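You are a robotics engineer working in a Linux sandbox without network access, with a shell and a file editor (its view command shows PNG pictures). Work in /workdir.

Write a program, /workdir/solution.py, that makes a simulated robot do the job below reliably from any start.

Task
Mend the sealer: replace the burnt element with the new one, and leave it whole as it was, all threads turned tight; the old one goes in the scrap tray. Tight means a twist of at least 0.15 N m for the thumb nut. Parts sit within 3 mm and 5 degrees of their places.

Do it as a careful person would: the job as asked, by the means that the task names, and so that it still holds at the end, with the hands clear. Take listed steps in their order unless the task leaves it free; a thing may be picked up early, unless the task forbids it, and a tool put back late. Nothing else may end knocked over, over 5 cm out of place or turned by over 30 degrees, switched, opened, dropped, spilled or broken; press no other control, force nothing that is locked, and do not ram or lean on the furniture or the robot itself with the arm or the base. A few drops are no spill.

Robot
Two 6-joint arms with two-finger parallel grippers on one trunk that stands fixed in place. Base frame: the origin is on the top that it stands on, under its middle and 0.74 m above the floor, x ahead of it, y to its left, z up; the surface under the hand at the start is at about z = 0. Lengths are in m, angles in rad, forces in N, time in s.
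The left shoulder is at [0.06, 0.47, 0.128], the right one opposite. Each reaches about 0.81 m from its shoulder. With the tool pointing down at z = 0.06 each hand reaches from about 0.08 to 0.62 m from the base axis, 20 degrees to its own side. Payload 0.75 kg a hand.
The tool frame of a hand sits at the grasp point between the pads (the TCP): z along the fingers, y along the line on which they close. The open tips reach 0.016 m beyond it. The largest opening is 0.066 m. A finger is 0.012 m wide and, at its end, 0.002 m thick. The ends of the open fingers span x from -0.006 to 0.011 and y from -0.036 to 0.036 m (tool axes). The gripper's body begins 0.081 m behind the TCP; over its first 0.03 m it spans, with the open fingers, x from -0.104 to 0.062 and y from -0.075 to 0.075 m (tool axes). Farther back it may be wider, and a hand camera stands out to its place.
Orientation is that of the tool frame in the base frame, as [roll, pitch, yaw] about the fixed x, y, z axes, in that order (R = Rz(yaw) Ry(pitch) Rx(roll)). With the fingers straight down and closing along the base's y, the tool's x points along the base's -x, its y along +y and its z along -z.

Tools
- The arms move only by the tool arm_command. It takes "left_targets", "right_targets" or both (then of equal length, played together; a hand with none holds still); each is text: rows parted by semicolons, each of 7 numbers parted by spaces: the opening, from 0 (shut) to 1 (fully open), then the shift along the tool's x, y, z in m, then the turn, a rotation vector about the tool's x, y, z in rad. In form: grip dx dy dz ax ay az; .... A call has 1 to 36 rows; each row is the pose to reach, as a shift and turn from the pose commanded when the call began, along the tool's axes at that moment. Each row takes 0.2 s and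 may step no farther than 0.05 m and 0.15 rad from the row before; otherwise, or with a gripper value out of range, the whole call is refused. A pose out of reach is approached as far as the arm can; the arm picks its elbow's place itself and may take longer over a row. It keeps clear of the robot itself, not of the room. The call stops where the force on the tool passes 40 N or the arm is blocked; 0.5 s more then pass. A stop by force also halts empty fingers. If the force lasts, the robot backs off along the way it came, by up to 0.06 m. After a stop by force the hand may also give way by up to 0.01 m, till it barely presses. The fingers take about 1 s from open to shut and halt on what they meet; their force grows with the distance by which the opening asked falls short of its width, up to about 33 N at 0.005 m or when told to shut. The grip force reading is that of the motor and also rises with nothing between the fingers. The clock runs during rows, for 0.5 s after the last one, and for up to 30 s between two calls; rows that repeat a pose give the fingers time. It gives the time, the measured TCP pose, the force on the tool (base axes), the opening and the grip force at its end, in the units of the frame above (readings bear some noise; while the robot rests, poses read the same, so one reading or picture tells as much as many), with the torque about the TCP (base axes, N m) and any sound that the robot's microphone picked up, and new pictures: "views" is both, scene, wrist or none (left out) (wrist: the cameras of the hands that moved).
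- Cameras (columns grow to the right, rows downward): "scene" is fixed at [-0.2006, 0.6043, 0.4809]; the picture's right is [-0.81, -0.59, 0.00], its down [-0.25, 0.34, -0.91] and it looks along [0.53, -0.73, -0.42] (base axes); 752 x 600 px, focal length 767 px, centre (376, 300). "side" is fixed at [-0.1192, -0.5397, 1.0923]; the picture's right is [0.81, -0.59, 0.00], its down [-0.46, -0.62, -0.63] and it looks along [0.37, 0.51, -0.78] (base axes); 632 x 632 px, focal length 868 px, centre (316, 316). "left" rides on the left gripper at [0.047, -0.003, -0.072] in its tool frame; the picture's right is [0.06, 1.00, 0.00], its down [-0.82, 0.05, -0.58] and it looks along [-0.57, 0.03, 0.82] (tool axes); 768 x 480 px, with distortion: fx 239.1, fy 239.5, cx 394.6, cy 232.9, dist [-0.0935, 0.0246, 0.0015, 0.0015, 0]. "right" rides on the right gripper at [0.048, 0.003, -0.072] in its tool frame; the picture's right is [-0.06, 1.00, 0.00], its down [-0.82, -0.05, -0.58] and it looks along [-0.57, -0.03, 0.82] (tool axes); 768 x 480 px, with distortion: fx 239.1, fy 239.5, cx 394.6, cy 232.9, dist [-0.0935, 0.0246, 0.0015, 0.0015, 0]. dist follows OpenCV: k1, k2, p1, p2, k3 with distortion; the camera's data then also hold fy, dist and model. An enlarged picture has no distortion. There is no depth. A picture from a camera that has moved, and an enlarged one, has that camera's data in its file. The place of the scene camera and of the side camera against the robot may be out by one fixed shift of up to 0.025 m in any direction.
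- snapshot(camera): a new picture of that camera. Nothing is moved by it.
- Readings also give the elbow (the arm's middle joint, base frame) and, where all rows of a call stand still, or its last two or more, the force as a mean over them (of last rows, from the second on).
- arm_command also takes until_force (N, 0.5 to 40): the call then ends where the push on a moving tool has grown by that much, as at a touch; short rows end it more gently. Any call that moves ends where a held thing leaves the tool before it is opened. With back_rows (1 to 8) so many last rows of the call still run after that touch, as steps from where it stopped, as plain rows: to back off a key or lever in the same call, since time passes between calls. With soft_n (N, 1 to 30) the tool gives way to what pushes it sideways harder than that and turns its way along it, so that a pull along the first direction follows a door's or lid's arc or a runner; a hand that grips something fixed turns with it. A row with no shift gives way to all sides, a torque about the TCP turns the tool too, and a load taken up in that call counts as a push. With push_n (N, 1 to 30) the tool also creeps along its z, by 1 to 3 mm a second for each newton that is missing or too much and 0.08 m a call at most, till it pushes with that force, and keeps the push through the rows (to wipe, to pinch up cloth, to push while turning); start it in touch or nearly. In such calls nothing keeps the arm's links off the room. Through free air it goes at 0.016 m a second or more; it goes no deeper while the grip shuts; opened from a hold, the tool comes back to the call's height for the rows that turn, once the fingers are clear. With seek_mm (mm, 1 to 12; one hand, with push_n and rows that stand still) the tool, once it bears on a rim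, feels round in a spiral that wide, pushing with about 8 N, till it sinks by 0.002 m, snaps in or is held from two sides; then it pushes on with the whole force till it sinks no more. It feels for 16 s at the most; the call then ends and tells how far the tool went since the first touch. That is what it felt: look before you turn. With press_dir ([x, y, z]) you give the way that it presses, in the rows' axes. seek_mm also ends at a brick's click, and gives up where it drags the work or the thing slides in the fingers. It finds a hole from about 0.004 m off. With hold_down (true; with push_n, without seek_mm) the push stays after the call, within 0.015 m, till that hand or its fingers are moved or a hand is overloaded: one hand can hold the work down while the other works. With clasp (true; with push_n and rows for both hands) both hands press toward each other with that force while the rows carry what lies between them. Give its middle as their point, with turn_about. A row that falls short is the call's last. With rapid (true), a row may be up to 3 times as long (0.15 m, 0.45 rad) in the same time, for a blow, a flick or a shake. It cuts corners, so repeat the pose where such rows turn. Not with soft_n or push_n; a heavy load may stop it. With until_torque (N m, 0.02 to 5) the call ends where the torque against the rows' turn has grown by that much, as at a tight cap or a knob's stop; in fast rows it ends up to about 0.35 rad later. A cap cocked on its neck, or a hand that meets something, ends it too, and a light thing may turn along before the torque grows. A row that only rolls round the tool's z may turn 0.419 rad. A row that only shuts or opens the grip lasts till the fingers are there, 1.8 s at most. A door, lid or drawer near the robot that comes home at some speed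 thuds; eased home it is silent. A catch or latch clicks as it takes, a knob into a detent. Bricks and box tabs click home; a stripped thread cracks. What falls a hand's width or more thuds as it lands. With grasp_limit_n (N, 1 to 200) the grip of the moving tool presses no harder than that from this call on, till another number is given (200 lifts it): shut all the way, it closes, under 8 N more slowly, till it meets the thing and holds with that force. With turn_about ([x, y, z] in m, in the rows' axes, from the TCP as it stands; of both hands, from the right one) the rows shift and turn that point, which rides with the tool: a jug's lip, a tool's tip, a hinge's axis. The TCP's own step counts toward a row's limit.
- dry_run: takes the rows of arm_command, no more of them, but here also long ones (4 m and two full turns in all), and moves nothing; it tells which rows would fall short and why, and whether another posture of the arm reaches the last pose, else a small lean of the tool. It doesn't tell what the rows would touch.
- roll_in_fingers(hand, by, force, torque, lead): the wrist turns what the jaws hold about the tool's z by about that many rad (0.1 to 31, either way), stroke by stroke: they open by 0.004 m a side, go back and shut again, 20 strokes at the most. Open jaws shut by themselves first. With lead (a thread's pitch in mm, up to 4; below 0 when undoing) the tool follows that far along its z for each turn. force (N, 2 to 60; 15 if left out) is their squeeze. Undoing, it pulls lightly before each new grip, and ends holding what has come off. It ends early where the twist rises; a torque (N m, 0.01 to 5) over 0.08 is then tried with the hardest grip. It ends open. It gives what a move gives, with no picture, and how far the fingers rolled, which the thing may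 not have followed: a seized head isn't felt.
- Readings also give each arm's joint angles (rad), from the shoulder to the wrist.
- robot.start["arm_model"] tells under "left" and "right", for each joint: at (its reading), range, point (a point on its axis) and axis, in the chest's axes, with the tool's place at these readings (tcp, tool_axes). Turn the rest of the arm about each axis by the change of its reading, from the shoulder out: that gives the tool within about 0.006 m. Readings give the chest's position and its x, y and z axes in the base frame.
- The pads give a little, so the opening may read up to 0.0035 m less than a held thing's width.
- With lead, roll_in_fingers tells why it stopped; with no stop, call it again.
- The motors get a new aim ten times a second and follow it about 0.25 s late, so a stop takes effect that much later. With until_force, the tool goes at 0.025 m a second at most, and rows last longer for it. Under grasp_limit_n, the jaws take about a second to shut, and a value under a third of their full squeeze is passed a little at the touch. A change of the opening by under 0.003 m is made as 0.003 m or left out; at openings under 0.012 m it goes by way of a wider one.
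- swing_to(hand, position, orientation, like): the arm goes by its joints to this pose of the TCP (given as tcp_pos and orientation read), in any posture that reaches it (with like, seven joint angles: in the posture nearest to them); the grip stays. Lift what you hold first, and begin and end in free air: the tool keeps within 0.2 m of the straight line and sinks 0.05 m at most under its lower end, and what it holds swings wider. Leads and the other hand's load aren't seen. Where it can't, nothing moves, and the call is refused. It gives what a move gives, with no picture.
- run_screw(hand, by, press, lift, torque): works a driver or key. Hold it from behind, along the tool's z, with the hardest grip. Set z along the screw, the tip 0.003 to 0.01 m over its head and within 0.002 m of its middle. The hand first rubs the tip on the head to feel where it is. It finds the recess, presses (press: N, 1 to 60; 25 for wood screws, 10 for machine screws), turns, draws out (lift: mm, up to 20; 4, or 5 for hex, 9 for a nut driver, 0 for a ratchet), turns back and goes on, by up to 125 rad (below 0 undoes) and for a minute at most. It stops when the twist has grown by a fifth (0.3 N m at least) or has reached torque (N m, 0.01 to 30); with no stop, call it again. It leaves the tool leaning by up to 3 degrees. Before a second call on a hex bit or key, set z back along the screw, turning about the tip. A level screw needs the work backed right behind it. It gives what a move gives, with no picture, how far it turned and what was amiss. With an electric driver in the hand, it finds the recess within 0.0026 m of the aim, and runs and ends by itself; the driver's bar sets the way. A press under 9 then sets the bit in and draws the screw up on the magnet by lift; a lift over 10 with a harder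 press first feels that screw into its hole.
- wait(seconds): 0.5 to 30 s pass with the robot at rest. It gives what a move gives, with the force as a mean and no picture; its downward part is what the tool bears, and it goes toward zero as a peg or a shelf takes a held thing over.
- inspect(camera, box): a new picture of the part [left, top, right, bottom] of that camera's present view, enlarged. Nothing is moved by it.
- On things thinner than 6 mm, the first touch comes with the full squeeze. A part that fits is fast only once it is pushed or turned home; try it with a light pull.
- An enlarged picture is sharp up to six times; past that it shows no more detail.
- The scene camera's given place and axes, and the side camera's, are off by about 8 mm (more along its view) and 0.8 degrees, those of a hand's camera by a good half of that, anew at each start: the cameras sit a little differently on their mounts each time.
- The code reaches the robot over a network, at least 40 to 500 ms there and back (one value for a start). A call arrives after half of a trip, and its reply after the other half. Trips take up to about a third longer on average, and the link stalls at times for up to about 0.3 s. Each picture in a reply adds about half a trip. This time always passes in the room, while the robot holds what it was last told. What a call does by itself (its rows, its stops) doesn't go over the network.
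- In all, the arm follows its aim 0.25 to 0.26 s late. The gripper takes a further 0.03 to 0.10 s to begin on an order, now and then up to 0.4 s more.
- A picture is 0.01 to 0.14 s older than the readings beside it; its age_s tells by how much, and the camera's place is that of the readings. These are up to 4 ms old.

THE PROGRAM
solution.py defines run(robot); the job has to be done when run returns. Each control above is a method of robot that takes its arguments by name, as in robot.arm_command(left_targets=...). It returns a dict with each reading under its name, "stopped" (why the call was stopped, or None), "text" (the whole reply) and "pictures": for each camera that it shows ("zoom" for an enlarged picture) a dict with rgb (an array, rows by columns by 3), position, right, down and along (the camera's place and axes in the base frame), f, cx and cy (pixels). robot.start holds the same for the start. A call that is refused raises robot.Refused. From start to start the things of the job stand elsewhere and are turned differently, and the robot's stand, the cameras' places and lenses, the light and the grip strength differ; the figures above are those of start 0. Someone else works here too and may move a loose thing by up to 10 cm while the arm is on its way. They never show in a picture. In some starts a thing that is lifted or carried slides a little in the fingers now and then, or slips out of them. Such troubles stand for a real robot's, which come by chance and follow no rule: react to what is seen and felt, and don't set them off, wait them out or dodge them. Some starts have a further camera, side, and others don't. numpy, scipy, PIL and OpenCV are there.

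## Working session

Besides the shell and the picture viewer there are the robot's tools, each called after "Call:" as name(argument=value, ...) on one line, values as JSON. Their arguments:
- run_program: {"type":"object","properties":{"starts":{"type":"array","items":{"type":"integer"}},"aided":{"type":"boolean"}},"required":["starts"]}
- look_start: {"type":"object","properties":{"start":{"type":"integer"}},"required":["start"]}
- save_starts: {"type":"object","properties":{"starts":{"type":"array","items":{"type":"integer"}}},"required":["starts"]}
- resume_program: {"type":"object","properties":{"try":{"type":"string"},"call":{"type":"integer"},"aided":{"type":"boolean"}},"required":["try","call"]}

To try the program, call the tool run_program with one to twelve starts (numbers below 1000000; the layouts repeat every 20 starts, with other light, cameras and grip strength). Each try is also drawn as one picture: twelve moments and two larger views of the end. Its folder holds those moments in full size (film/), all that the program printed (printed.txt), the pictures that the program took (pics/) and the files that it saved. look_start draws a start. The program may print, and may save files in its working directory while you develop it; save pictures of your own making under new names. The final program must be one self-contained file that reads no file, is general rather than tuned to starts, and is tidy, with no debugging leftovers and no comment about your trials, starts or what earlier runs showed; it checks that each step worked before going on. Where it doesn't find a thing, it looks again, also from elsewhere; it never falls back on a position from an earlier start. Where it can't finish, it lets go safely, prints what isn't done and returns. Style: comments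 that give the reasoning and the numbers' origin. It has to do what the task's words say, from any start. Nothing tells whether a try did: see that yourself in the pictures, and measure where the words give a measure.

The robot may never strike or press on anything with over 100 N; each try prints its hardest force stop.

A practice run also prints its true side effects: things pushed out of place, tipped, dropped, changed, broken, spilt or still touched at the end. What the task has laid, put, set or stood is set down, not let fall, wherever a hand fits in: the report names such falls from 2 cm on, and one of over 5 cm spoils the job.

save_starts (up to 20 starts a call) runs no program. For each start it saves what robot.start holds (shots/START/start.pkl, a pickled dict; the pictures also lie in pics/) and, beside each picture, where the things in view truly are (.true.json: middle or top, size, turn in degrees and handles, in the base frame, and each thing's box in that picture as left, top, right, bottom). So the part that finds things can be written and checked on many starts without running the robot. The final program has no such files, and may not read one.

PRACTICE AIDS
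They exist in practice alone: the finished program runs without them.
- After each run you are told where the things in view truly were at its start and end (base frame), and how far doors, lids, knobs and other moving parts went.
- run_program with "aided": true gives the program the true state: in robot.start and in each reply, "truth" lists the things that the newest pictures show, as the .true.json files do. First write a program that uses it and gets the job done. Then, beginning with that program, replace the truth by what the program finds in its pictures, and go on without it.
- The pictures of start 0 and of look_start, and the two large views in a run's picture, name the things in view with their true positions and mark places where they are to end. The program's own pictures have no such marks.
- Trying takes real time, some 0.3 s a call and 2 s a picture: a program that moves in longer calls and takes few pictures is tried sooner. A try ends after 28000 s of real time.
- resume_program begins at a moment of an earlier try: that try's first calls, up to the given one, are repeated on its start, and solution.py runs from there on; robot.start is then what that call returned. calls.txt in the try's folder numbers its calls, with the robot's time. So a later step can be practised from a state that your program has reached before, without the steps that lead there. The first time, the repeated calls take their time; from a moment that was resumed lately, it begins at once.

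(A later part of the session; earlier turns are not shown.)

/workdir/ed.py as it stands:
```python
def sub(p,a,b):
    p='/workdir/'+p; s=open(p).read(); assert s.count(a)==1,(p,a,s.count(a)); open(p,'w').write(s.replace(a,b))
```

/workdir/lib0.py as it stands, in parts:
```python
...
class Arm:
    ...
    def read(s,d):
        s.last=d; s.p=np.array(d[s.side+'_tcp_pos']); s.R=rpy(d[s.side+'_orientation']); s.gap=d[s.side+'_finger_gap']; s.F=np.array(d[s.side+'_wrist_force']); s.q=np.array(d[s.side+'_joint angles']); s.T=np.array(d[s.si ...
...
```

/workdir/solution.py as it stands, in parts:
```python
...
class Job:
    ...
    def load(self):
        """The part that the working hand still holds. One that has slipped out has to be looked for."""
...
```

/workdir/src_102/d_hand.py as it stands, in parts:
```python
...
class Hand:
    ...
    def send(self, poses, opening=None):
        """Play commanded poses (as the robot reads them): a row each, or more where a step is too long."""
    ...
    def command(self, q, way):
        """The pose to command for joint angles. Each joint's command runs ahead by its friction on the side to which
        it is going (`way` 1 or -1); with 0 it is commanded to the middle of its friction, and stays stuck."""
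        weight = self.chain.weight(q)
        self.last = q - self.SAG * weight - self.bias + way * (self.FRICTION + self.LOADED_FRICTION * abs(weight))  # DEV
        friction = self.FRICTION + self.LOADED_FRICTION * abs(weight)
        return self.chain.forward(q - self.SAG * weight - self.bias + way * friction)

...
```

Call:
run_program(starts=[1523,1045,1501,1311], aided=true)

```text
start 1523: the program ran to its end; ended at 824 s after 515 calls; force stops 0; side effects: none; picture: runs/107_start1523/film.png
truly, at the start (base frame, m): new element middle [0.408, -0.016, 0.021], turned -95.0 degrees; element cover middle [0.278, -0.065, 0.067], turned -90.0 degrees; thumb nut middle [0.263, 0.005, 0.07], turned -90.0 degrees; thumb nut middle [0.263, -0.135, 0.07], turned -90.0 degrees; burnt element middle [0.297, -0.065, 0.069], turned -90.0 degrees; scrap top [0.327, 0.175, 0.004], turned -90.0 degrees; spare sealer arm middle [0.297, -0.35, 0.25], turned to 125.0 degrees (shut 0.0, open 125.0); spare sealer middle [0.291, -0.09, 0.056], turned -90.0 degrees; scrap tray middle [0.327, 0.175, 0.013], turned -90.0 degrees; element rest middle [0.408, -0.016, 0.008], turned -95.0 degrees; leaflet middle [0.587, -0.172, 0.133], turned -89.0 degrees; bottle cap middle [0.237, 0.405, 0.011], turned 90.0 degrees; refill bottle middle [0.327, 0.465, 0.07], turned -168.0 degrees
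truly, at the end (base frame, m): new element middle [0.408, -0.016, 0.021], turned -95.0 degrees; element cover middle [0.278, -0.065, 0.067], turned -90.0 degrees; thumb nut middle [0.263, 0.005, 0.07], turned -90.0 degrees; thumb nut middle [0.263, -0.135, 0.07], turned -90.0 degrees; burnt element middle [0.297, -0.065, 0.069], turned -90.0 degrees; scrap top [0.327, 0.175, 0.004], turned -90.0 degrees; spare sealer arm middle [0.297, -0.35, 0.25], turned to 125.0 degrees (shut 0.0, open 125.0); spare sealer middle [0.291, -0.09, 0.056], turned -90.0 degrees; bottle cap middle [0.237, 0.405, 0.011], turned 90.0 degrees; scrap tray middle [0.327, 0.175, 0.013], turned -90.0 degrees; refill bottle middle [0.327, 0.465, 0.07], turned -168.0 degrees; bottle cap middle [0.237, 0.465, 0.011], turned 90.0 degrees; refill bottle middle [0.412, 0.465, 0.07], turned -121.0 degrees; bottle cap middle [0.237, 0.525, 0.011], turned 90.0 degrees; refill bottle middle [0.327, 0.55, 0.07], turned 98.0 degrees; element rest middle [0.408, -0.016, 0.008], turned -95.0 degrees
truly, parts that move: spare sealer arm turns from 0 (shut) to 125 (open) degrees: 125 at the start, 125 to 125 on the way, 125 at the end

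start 1045: the program ran to its end; ended at 881 s after 591 calls; force stops 0; side effects: none; picture: runs/107_start1045/film.png
truly, at the start (base frame, m): new element middle [0.466, -0.035, 0.021], turned -93.0 degrees; element cover middle [0.278, -0.065, 0.067], turned -90.0 degrees; thumb nut middle [0.263, 0.005, 0.07], turned -90.0 degrees; thumb nut middle [0.263, -0.135, 0.07], turned -90.0 degrees; burnt element middle [0.297, -0.065, 0.069], turned -90.0 degrees; scrap top [0.327, 0.175, 0.004], turned -90.0 degrees; spare sealer arm middle [0.297, -0.35, 0.25], turned to 125.0 degrees (shut 0.0, open 125.0); spare sealer middle [0.291, -0.09, 0.056], turned -90.0 degrees; scrap tray middle [0.327, 0.175, 0.013], turned -90.0 degrees; element rest middle [0.466, -0.035, 0.008], turned -93.0 degrees; leaflet middle [0.617, -0.201, 0.133], turned -89.0 degrees; bottle cap middle [0.237, 0.405, 0.011], turned 90.0 degrees; refill bottle middle [0.327, 0.465, 0.07], turned -168.0 degrees; refill bottle middle [0.412, 0.465, 0.07], turned -121.0 degrees; bottle cap middle [0.237, 0.465, 0.011], turned 90.0 degrees
truly, at the end (base frame, m): new element middle [0.466, -0.035, 0.021], turned -93.0 degrees; element cover middle [0.278, -0.065, 0.067], turned -90.0 degrees; thumb nut middle [0.263, 0.005, 0.07], turned -90.0 degrees; thumb nut middle [0.263, -0.135, 0.07], turned -90.0 degrees; burnt element middle [0.297, -0.065, 0.069], turned -90.0 degrees; scrap top [0.327, 0.175, 0.004], turned -90.0 degrees; spare sealer arm middle [0.297, -0.35, 0.25], turned to 125.0 degrees (shut 0.0, open 125.0); spare sealer middle [0.291, -0.09, 0.056], turned -90.0 degrees; bottle cap middle [0.237, 0.405, 0.011], turned 90.0 degrees; scrap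 tray middle [0.327, 0.175, 0.013], turned -90.0 degrees; refill bottle middle [0.327, 0.465, 0.07], turned -168.0 degrees; bottle cap middle [0.237, 0.465, 0.011], turned 90.0 degrees; refill bottle middle [0.412, 0.465, 0.07], turned -121.0 degrees; bottle cap middle [0.237, 0.525, 0.011], turned 90.0 degrees; refill bottle middle [0.327, 0.55, 0.07], turned 98.0 degrees; bottle cap middle [0.237, 0.585, 0.011], turned 90.0 degrees
truly, parts that move: spare sealer arm turns from 0 (shut) to 125 (open) degrees: 125 at the start, 125 to 125 on the way, 125 at the end

start 1501: the program ran to its end; ended at 872 s after 559 calls; force stops 0; side effects: none; picture: runs/107_start1501/film.png
truly, at the start (base frame, m): new element middle [0.436, -0.189, 0.021], turned -59.0 degrees; element cover middle [0.278, -0.065, 0.067], turned -90.0 degrees; thumb nut middle [0.263, 0.005, 0.07], turned -90.0 degrees; thumb nut middle [0.263, -0.135, 0.07], turned -90.0 degrees; burnt element middle [0.297, -0.065, 0.069], turned -90.0 degrees; scrap top [0.327, 0.175, 0.004], turned -90.0 degrees; spare sealer arm middle [0.297, -0.35, 0.25], turned to 125.0 degrees (shut 0.0, open 125.0); spare sealer middle [0.291, -0.09, 0.056], turned -90.0 degrees; scrap tray middle [0.327, 0.175, 0.013], turned -90.0 degrees; element rest middle [0.436, -0.189, 0.008], turned -59.0 degrees; leaflet middle [0.621, -0.058, 0.133], turned -86.0 degrees; bottle cap middle [0.237, 0.405, 0.011], turned 90.0 degrees; refill bottle middle [0.327, 0.465, 0.07], turned -168.0 degrees
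truly, at the end (base frame, m): new element middle [0.436, -0.189, 0.021], turned -59.0 degrees; element cover middle [0.278, -0.065, 0.067], turned -90.0 degrees; thumb nut middle [0.263, 0.005, 0.07], turned -90.0 degrees; thumb nut middle [0.263, -0.135, 0.07], turned -90.0 degrees; burnt element middle [0.297, -0.065, 0.069], turned -90.0 degrees; scrap top [0.327, 0.175, 0.004], turned -90.0 degrees; spare sealer arm middle [0.297, -0.35, 0.25], turned to 125.0 degrees (shut 0.0, open 125.0); spare sealer middle [0.291, -0.09, 0.056], turned -90.0 degrees; bottle cap middle [0.237, 0.405, 0.011], turned 90.0 degrees; scrap tray middle [0.327, 0.175, 0.013], turned -90.0 degrees; bottle cap middle [0.237, 0.465, 0.011], turned 90.0 degrees; refill bottle middle [0.327, 0.465, 0.07], turned -168.0 degrees; element rest middle [0.436, -0.189, 0.008], turned -59.0 degrees; bottle cap middle [0.237, 0.525, 0.011], turned 90.0 degrees; refill bottle middle [0.412, 0.465, 0.07], turned -121.0 degrees; refill bottle middle [0.327, 0.55, 0.07], turned 98.0 degrees
truly, parts that move: spare sealer arm turns from 0 (shut) to 125 (open) degrees: 125 at the start, 125 to 125 on the way, 125 at the end

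start 1311: the program crashed; ended at 324 s after 217 calls; force stops 0; side effects: none; picture: runs/107_start1311/film.png
truly, at the start (base frame, m): new element middle [0.384, 0.044, 0.021], turned -94.0 degrees; element cover middle [0.278, -0.015, 0.067], turned -90.0 degrees; thumb nut middle [0.263, 0.055, 0.07], turned -90.0 degrees; thumb nut middle [0.263, -0.085, 0.07], turned -90.0 degrees; burnt element middle [0.297, -0.015, 0.069], turned -90.0 degrees; scrap top [0.327, 0.225, 0.004], turned -90.0 degrees; spare sealer arm middle [0.297, -0.3, 0.25], turned to 125.0 degrees (shut 0.0, open 125.0); spare sealer middle [0.291, -0.04, 0.056], turned -90.0 degrees; scrap tray middle [0.327, 0.225, 0.013], turned -90.0 degrees; element rest middle [0.384, 0.044, 0.008], turned -94.0 degrees; leaflet middle [0.629, -0.072, 0.133], turned -86.0 degrees; bottle cap middle [0.237, 0.455, 0.011], turned 90.0 degrees; refill bottle middle [0.327, 0.515, 0.07], turned -168.0 degrees; refill bottle middle [0.412, 0.515, 0.07], turned -121.0 degrees; bottle cap middle [0.237, 0.515, 0.011], turned 90.0 degrees; refill bottle middle [0.327, 0.6, 0.07], turned 98.0 degrees
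truly, at the end (base frame, m): new element middle [0.384, 0.044, 0.021], turned -94.0 degrees; element cover middle [0.278, -0.015, 0.067], turned -90.0 degrees; thumb nut middle [0.263, 0.055, 0.07], turned -90.0 degrees; thumb nut middle [0.263, -0.085, 0.07], turned -90.0 degrees; burnt element middle [0.297, -0.015, 0.069], turned -90.0 degrees; scrap top [0.327, 0.225, 0.004], turned -90.0 degrees; spare sealer middle [0.291, -0.04, 0.056], turned -90.0 degrees; element rest middle [0.384, 0.044, 0.008], turned -94.0 degrees; scrap tray middle [0.327, 0.225, 0.013], turned -90.0 degrees; bottle cap middle [0.237, 0.455, 0.011], turned 90.0 degrees; refill bottle middle [0.327, 0.515, 0.07], turned -168.0 degrees; bottle cap middle [0.237, 0.515, 0.011], turned 90.0 degrees; refill bottle middle [0.412, 0.515, 0.07], turned -121.0 degrees; bottle cap middle [0.237, 0.575, 0.011], turned 90.0 degrees; refill bottle middle [0.327, 0.6, 0.07], turned 98.0 degrees; spare sealer arm middle [0.297, -0.3, 0.25], turned to 125.0 degrees (shut 0.0, open 125.0)
truly, parts that move: spare sealer arm turns from 0 (shut) to 125 (open) degrees: 125 at the start, 125 to 125 on the way, 125 at the end
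Traceback (most recent call last):
  File "solution.py", line 2254, in run
    h.move(raised(goal,.02)); h.move(raised(goal,.002),step=8*MM)
    ~~~~~~^^^^^^^^^^^^^^^^^^
  File "solution.py", line 1025, in move
    self.follow(self.route(goals, step))
                ~~~~~~~~~~^^^^^^^^^^^^^
  File "solution.py", line 1013, in route
    a, b = route[-1], self.must_reach(goal)
                      ~~~~~~~~~~~~~~~^^^^^^
  File "solution.py", line 840, in must_reach
    raise Setback(f'the {self.side} hand cannot reach where it has to go')
<run_path>.Setback: the right hand cannot reach where it has to go
```

```bash
cd /workdir && cp solution_102.py solution.py; cat > t65.py <<'E'
import glob,pickle,numpy as np,sys
R=[]
for p in sorted(glob.glob(f'runs/{sys.argv[1]}_*/ab.pkl')):
    o=pickle.load(open(p,'rb')); R+=o
    print(p[5:-7],[(s[0]+k,round(float(np.mean([r[2] for r in o if r[:2]==(s,k)])),1)) for s in('left','right') for k in sorted({r[1] for r in o})])
for s in ('left','right'):
    for k in sorted({r[1] for r in R}):
        a=np.array([r[2:] for r in R if r[:2]==(s,k)]); print(s,k,len(a),'steps %.2f'%a[:,0].mean(),'>=8: %d'%(a[:,0]>=8).sum(),'12: %d'%(a[:,0]>=12).sum(),'err %.2f max %.1f'%(a[:,1].mean(),a[:,1].max()))
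E
python t65.py $(ls -d runs/*_start1311 | tail -1 | cut -c6-8)
```

```text
107_start1045 [('lA', 2.5), ('lB', 4.4), ('lC', 3.9), ('rA', 5.7), ('rB', 5.3), ('rC', 5.1)]
107_start1501 [('lA', 3.0), ('lB', 2.6), ('lC', 3.3), ('rA', 6.7), ('rB', 4.1), ('rC', 5.0)]
107_start1523 [('lA', 4.3), ('lB', 2.3), ('lC', 4.1), ('rA', 3.1), ('rB', 3.5), ('rC', 4.5)]
left A 45 steps 3.29 >=8: 3 12: 0 err 1.03 max 1.4
left B 45 steps 3.11 >=8: 2 12: 0 err 0.96 max 1.6
left C 45 steps 3.76 >=8: 5 12: 1 err 1.03 max 1.9
right A 45 steps 5.16 >=8: 11 12: 6 err 1.25 max 3.5
right B 45 steps 4.29 >=8: 6 12: 0 err 1.06 max 1.7
right C 45 steps 4.87 >=8: 9 12: 2 err 1.06 max 3.4
```

```bash
cd /workdir && cmp solution.py solution_102.py && echo same && wc -l solution.py && diff -rq src src_102; grep -n "def settle" -A75 src/d_hand.py
```

```text
same
2084 solution.py
350:    def settle(self, wanted, tolerance, about=(0, 0, 0), tries=12):
351-        """Bring the joints to angles, within a tolerance for the shift and turn of the point `about`.
352-
353-        A joint sticks until its command is several milliradians off and then jumps, so it cannot take a small step.
354-        The joints that help most back off and come in again, while the others stay stuck where they are."""
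355-        for attempt in range(tries + 1):
356-            q = self.q
357-            slope = np.kron(np.eye(2), self.from_base[:3, :3]) @ self.chain.jacobian(q, about) / np.c_[tolerance]
358-            error = slope @ (wanted - q)
359-            if np.linalg.norm(error) < 1 + 0.07 * attempt or attempt == tries:
360-                return
361-            options = []
362-            for moving in itertools.product((False, True), repeat=6):
363-                if any(moving):
364-                    moving, change = np.array(moving), np.zeros(6)
365-                    change[moving] = np.linalg.lstsq(slope[:, moving], error, rcond=None)[0]
366-                    cost = np.sum((error - slope @ change) ** 2) + np.sum((slope * self.SCATTER * moving) ** 2)
367-                    options.append((cost, moving, change))
368-            _, moving, change = min(options, key=lambda option: option[0])
369-            # A short step is made by going past the mark and coming back; the shoulder does so from above.
370-            short = abs(change) < self.RUN_UP
371-            way = np.where((change < 0) ^ short, -1, 1)
372-            way[SHOULDER] = 1 if short[SHOULDER] else way[SHOULDER]
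373-            way, mark = way * moving, q + change
374-            away = self.command(np.where(short, mark - way * self.RUN_UP, q), np.where(short, -way, way))
375-            there = self.command(mark, way)
376-            last = self.last  # DEV
377-            self.send([away, away, self.command(mark - way * 0.003, way), there, there])
378-            self.bias = np.clip(self.bias + 0.12 * np.clip(self.q - mark, -0.008, 0.008), -0.008, 0.008)
379-            SETTLES.append((self.side, q, change, way, short, last, self.q, self.bias.copy()))  # DEV
380-            detail('  settle %.1f' % np.linalg.norm(error), mm(change), 'miss', mm(self.q - q - change), '-> %.1f' % np.linalg.norm(slope @ (wanted - self.q)))  # DEV
381-
382-    def roll(self, angle, bearing=0.0, advance=0.0, step=0.35):
383-        """Turn the wrist alone to a joint angle. With bearing 1 the shoulder is about to slide down, with -1 up;
384-        the command advances along the fingers during the turn."""
385-        first, turn = self.command(self.q, bearing * np.eye(6)[SHOULDER]), angle - self.q[ROLL]
386-        count = 1 + int(abs(turn) / step)
387-        before = self.place  # DEV
388-        self.send([first @ flat(advance * u * Z, turn * u) for u in np.r_[np.arange(count + 1) / count, 1]])
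389-        if abs(turn) > 1: detail('  roll %.1f gap %.1f' % (turn, self.gap * 1e3), mm(self.place - before), self.force)  # DEV
390-        if self.opening > 0 and turn > 1:
391-            self.idle_twists.append(self.twist)
```

```bash
cd /workdir && cat x24.py | head -120; grep -n "def recover" -A45 src/e_job.py
```

```text
FROM=None
LOST=None
def settle(self,wanted,tolerance,about,kind,tries=12):
    rest=self.q
    for attempt in range(tries+1):
        q=self.q
        slope=self.chain.jacobian(q,about)/np.c_[tolerance]
        error=slope@(wanted-q)
        if np.linalg.norm(error)<1+0.07*attempt or attempt==tries: return attempt,np.linalg.norm(error)
        options=[]
        for moving in itertools.product((False,True),repeat=6):
            if any(moving):
                moving,change=np.array(moving),np.zeros(6)
                change[moving]=np.linalg.lstsq(slope[:,moving],error,rcond=None)[0]
                options.append((np.sum((error-slope@change)**2)+np.sum((slope*self.SCATTER*moving)**2),moving,change))
        _,moving,change=min(options,key=lambda o:o[0])
        short=abs(change)<self.RUN_UP
        way=np.where((change<0)^short,-1,1); way[SHOULDER]=1 if short[SHOULDER] else way[SHOULDER]
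        way,mark=way*moving,q+change
        lean=0 if kind=='A' else (wanted-q).clip(-.5*self.FRICTION,.5*self.FRICTION)*~moving if kind=='B' else (rest-q)*~moving
        away=self.command(np.where(short,mark-way*self.RUN_UP,q)+lean,np.where(short,-way,way))
        there=self.command(mark+lean,way)
        self.send([away,away,self.command(mark+lean-way*0.003,way),there,there])
        self.bias=np.clip(self.bias+0.12*np.clip(self.q-mark,-0.008,0.008),-0.008,0.008)
        rest=np.where(moving,self.q,rest)
def run(robot):
    robot=Counted(robot); job=Job(robot); job.find_the_sealer(); rng=np.random.default_rng(1); out=[]
    for h in (job.left,job.right): h.anchor(); job.park(h)
    for h,goal,tol,about in ((job.left,downward([0,.04,.125],-90*DEG),Element.tolerance,[-.04,0,.008]),(job.right,downward([-.034,.07,.125],90*DEG),Nut.tolerance,[0,0,.003])):
        job.travel(h,raised(goal,.02))
        for k in range(45):
            kind='ABC'[k%3]
            h.move(raised(goal,.02)); h.move(raised(goal,.002),step=8*MM)
            g=pose(rng.normal(size=3)*[1,1,.5]*MM)@goal@small(np.r_[0,0,0,rng.normal(size=3)*.4*DEG])
            out.append((h.side,kind,*settle(h,h.must_reach(g),tol,about,kind)))
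        job.park(h)
    pickle.dump(out,open('ab.pkl','wb'))
1111:    def recover(self):
1112-        """Come clear of whatever the hand is at, and find the sealer again."""
1113-        hand = self.working
1114-        if hand is not None:
1115-            hand.take(self.robot.wait(seconds=1))
1116-            hand.bias[:] = 0  # it may have been learnt while the hand bore on something
1117-            if self.load() is None and hand.opening == 0:
1118-                hand.grip(min(hand.gap + 7 * MM, 31 * MM))
1119-            if hand.place[2] < TRAVEL:
1120-                hand.sink(-15 * MM)
1121-            self.survey(hand)
1122-
1123-    def give_up(self):
1124-        """Lay down what is held, and take the hand clear."""
1125-        if self.working is not None:
1126-            for step in (self.recover,
1127-                         lambda: self.load() and self.set_down(self.working, self.load(), self.load().aside),
1128-                         lambda: self.park(self.working)):
1129-                try:
1130-                    step()
1131-                except (Setback, self.robot.Refused) as trouble:
1132-                    print(f'While stopping: {trouble}.')
```

```bash
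cd /workdir && PYTHONPATH=. python - <<'E'
from ed import sub
sub('src/d_hand.py',
"""            way, mark = way * moving, q + change
            away = self.command(np.where(short, mark - way * self.RUN_UP, q), np.where(short, -way, way))
            there = self.command(mark, way)
            last = self.last  # DEV
            self.send([away, away, self.command(mark - way * 0.003, way), there, there])
""",
"""            way, mark = way * moving, q + change
            # The others lean toward their goal with half their friction: if they are jolted loose, they slip that way.
            lean = np.clip(wanted - q, -self.FRICTION / 2, self.FRICTION / 2) * ~moving
            away = self.command(np.where(short, mark - way * self.RUN_UP, q) + lean, np.where(short, -way, way))
            there = self.command(mark + lean, way)
            last = self.last  # DEV
            self.send([away, away, self.command(mark + lean - way * 0.003, way), there, there])
""")
E
grep -n "anchored" -n src/*.py; grep -n "FRICTION" src/*.py; grep -n "def anchor" -A40 src/d_hand.py; grep -n "def survey" -A40 src/e_job.py
```

```text
src/d_hand.py:77:        self.commanded, self.anchored, self.opening = self.read, False, 1.0
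src/d_hand.py:248:        if not self.anchored:
src/d_hand.py:254:            self.anchored = True
src/d_hand.py:286:                self.commanded, self.anchored = self.read, False
src/d_hand.py:307:        if self.anchored and short > 25 * MM:  # the cover resting on its studs makes 16 mm, friction up to 8 more
src/d_hand.py:66:    FRICTION = np.array([2.5, 8, 9, 2, 4, 3.5]) * 1e-3
src/d_hand.py:67:    LOADED_FRICTION = np.array([0, 1.6, 0, 0, 0, 0]) * 1e-3
src/d_hand.py:293:        self.last = q - self.SAG * weight - self.bias + way * (self.FRICTION + self.LOADED_FRICTION * abs(weight))  # DEV
src/d_hand.py:294:        friction = self.FRICTION + self.LOADED_FRICTION * abs(weight)
src/d_hand.py:375:            lean = np.clip(wanted - q, -self.FRICTION / 2, self.FRICTION / 2) * ~moving
245:    def anchor(self):
246-        """Rows count from the commanded pose, which no reading tells: at the start and after a stop it lies
247-        millimetres off the arm's. A swing to the pose that is read, in free air, makes it known."""
248-        if not self.anchored:
249-            self.commanded = self.read
250-            self.take(self.robot.swing_to(
251-                hand=self.side, position=self.read[:3, 3].tolist(), like=self.angles,
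252-                orientation=Rotation.from_matrix(self.read[:3, :3]).as_euler('xyz').tolist()))
253-            note('anchor', ps(inv(self.commanded) @ self.read), self.reply['text'][:200].replace('\n', '|'))  # DEV
254-            self.anchored = True
255-
256-    def targets(self, rows):
257-        text = '; '.join(' '.join(f'{v:.6f}' for v in (self.opening, *row)) for row in rows)
258-        return {self.side + '_targets': text}
259-
260-    def gets_through(self, route):
261-        """Whether the arm can pass through joint angles without meeting the robot itself. Nothing moves."""
262-        rows = [np.zeros(6)]
263-        for index in np.linspace(0, len(route) - 1, 30).astype(int):
264-            row = six(inv(self.commanded) @ self.chain.forward(route[index]))
265-            if row[3:] @ rows[-1][3:] < -np.pi:  # past half a turn, a dry run would take the long way round
266-                row[3:] -= 2 * np.pi * unit(row[3:])
267-            rows.append(row)
268-        return 'would fall short' not in self.robot.dry_run(**self.targets(rows[1:]))['text']
269-
270-    def send(self, poses, opening=None):
271-        """Play commanded poses (as the robot reads them): a row each, or more where a step is too long."""
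272-        self.opening = self.opening if opening is None else min(1.0, opening / FULL_GAP)
273-        steps = []
274-        for a, b in zip([self.commanded] + poses, poses):
275-            step = six(inv(a) @ b)
276-            most = 0.4 if abs(step[[0, 1, 3, 4]]).max() < 1e-4 else 0.14  # a row that only rolls may turn farther
277-            count = 1 + int(max(np.linalg.norm(step[:3]) / 0.045, np.linalg.norm(step[3:]) / most))
278-            steps += [a @ small(step * (k + 1) / count) for k in range(count)]
279-        while steps:
280-            rows, steps = [np.round(six(inv(self.commanded) @ p), 6) for p in steps[:36]], steps[36:]
281-            reply = self.robot.arm_command(**self.targets(rows))
282-            self.take(reply)
283-            self.commanded = self.commanded @ small(rows[-1])
284-            if reply['stopped'] or 'out of reach' in reply['text']:
285-                note('STOP', reply['stopped'], [l for l in reply['text'].split('\n') if 'reach' in l])  # DEV
585:    def survey(self, hand):
586-        """Bring a hand over the sealer and find out where it is."""
587-        for _, goal in self.vantages(hand)[:4]:
588-            self.travel(hand, goal, FULL_GAP if hand.opening > 0 else None)
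589-            hand.anchor()
590-            found = self.find_sealer([hand.view()], np.eye(4), 0.14)
591-            if found is not None:
592-                hand.rebase(found)
593-                self.trunk.pose = hand.base
594-                if self.look(hand).steady:
595-                    return
596-        raise Setback('the sealer cannot be seen')
597-
598-    def spot(self, hand, part, near, radius, lies):
599-        """Look whether a lost part lies within a radius of a point of the table's plane, in one of the given ways."""
600-        view, fits = self.look(hand), []
601-        for lie, level in lies:
602-            part.lie, around = lie, flat([*near, level], 90 * DEG if part is self.tray else 0)
603-            fits.append(self.seek(hand, part, view, around, radius, part.swing, 5))
604-            fits[-1].lie = lie
605-            note('  find', part.name, lie, mm(level), '%.2f %d' % (fits[-1].share, fits[-1].count), ps(fits[-1].pose), 'ASKEW' * (fits[-1].level is None), truth_of(self.robot, part))  # DEV
606-            if lie == UPRIGHT and fits[-1].share > 0.85 and fits[-1].count > 0.7 * len(part.edges(Z).points):
607-                break
608-        fit = best_of(fits)
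609-        part.lie = fit.lie
610-        shown(part.name, view, None, fit)  # DEV
611-        if fit.share > 0.7 and fit.count > 0.45 * len(part.edges(Z).points):
612-            part.pose, part.level, part.seen = hand.learn(view, fit), fit.level, True
613-            self.look_for_ribbon(part, view)
614-            part.seated = part.in_place()
615-            if part is self.fresh and not self.rest.seen:
616-                self.rest.pose, self.rest.seen = levelled(part.pose, 0), True
617-        return part.seen
618-
619-    def find(self, part, hand):
620-        """If a part has been lost from sight, look for it from one place after another, the nearest first,
621-        and then with the other hand."""
622-        def remoteness(vantage):
623-            return part.tried.count(vantage[0]) + np.linalg.norm(vantage[0] - part.place[:2])
624-
625-        if part.seen:
```

```bash
cd /workdir && python final.py && diff solution.py solution_102.py; cp solution.py solution_108.py; rm -rf src_108; cp -r src src_108; python -c "import ast;ast.parse(open('solution.py').read())" && echo ok
```

```text
undefined set()
unused {'run'}
unused attrs set()
2086 lines; over 120: 0 max 120
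952,956c952,954
<             # The others lean toward their goal with half their friction: if they are jolted loose, they slip that way.
<             lean = np.clip(wanted - q, -self.FRICTION / 2, self.FRICTION / 2) * ~moving
<             away = self.command(np.where(short, mark - way * self.RUN_UP, q) + lean, np.where(short, -way, way))
<             there = self.command(mark + lean, way)
<             self.send([away, away, self.command(mark + lean - way * 0.003, way), there, there])
---
>             away = self.command(np.where(short, mark - way * self.RUN_UP, q), np.where(short, -way, way))
>             there = self.command(mark, way)
>             self.send([away, away, self.command(mark - way * 0.003, way), there, there])
ok
```

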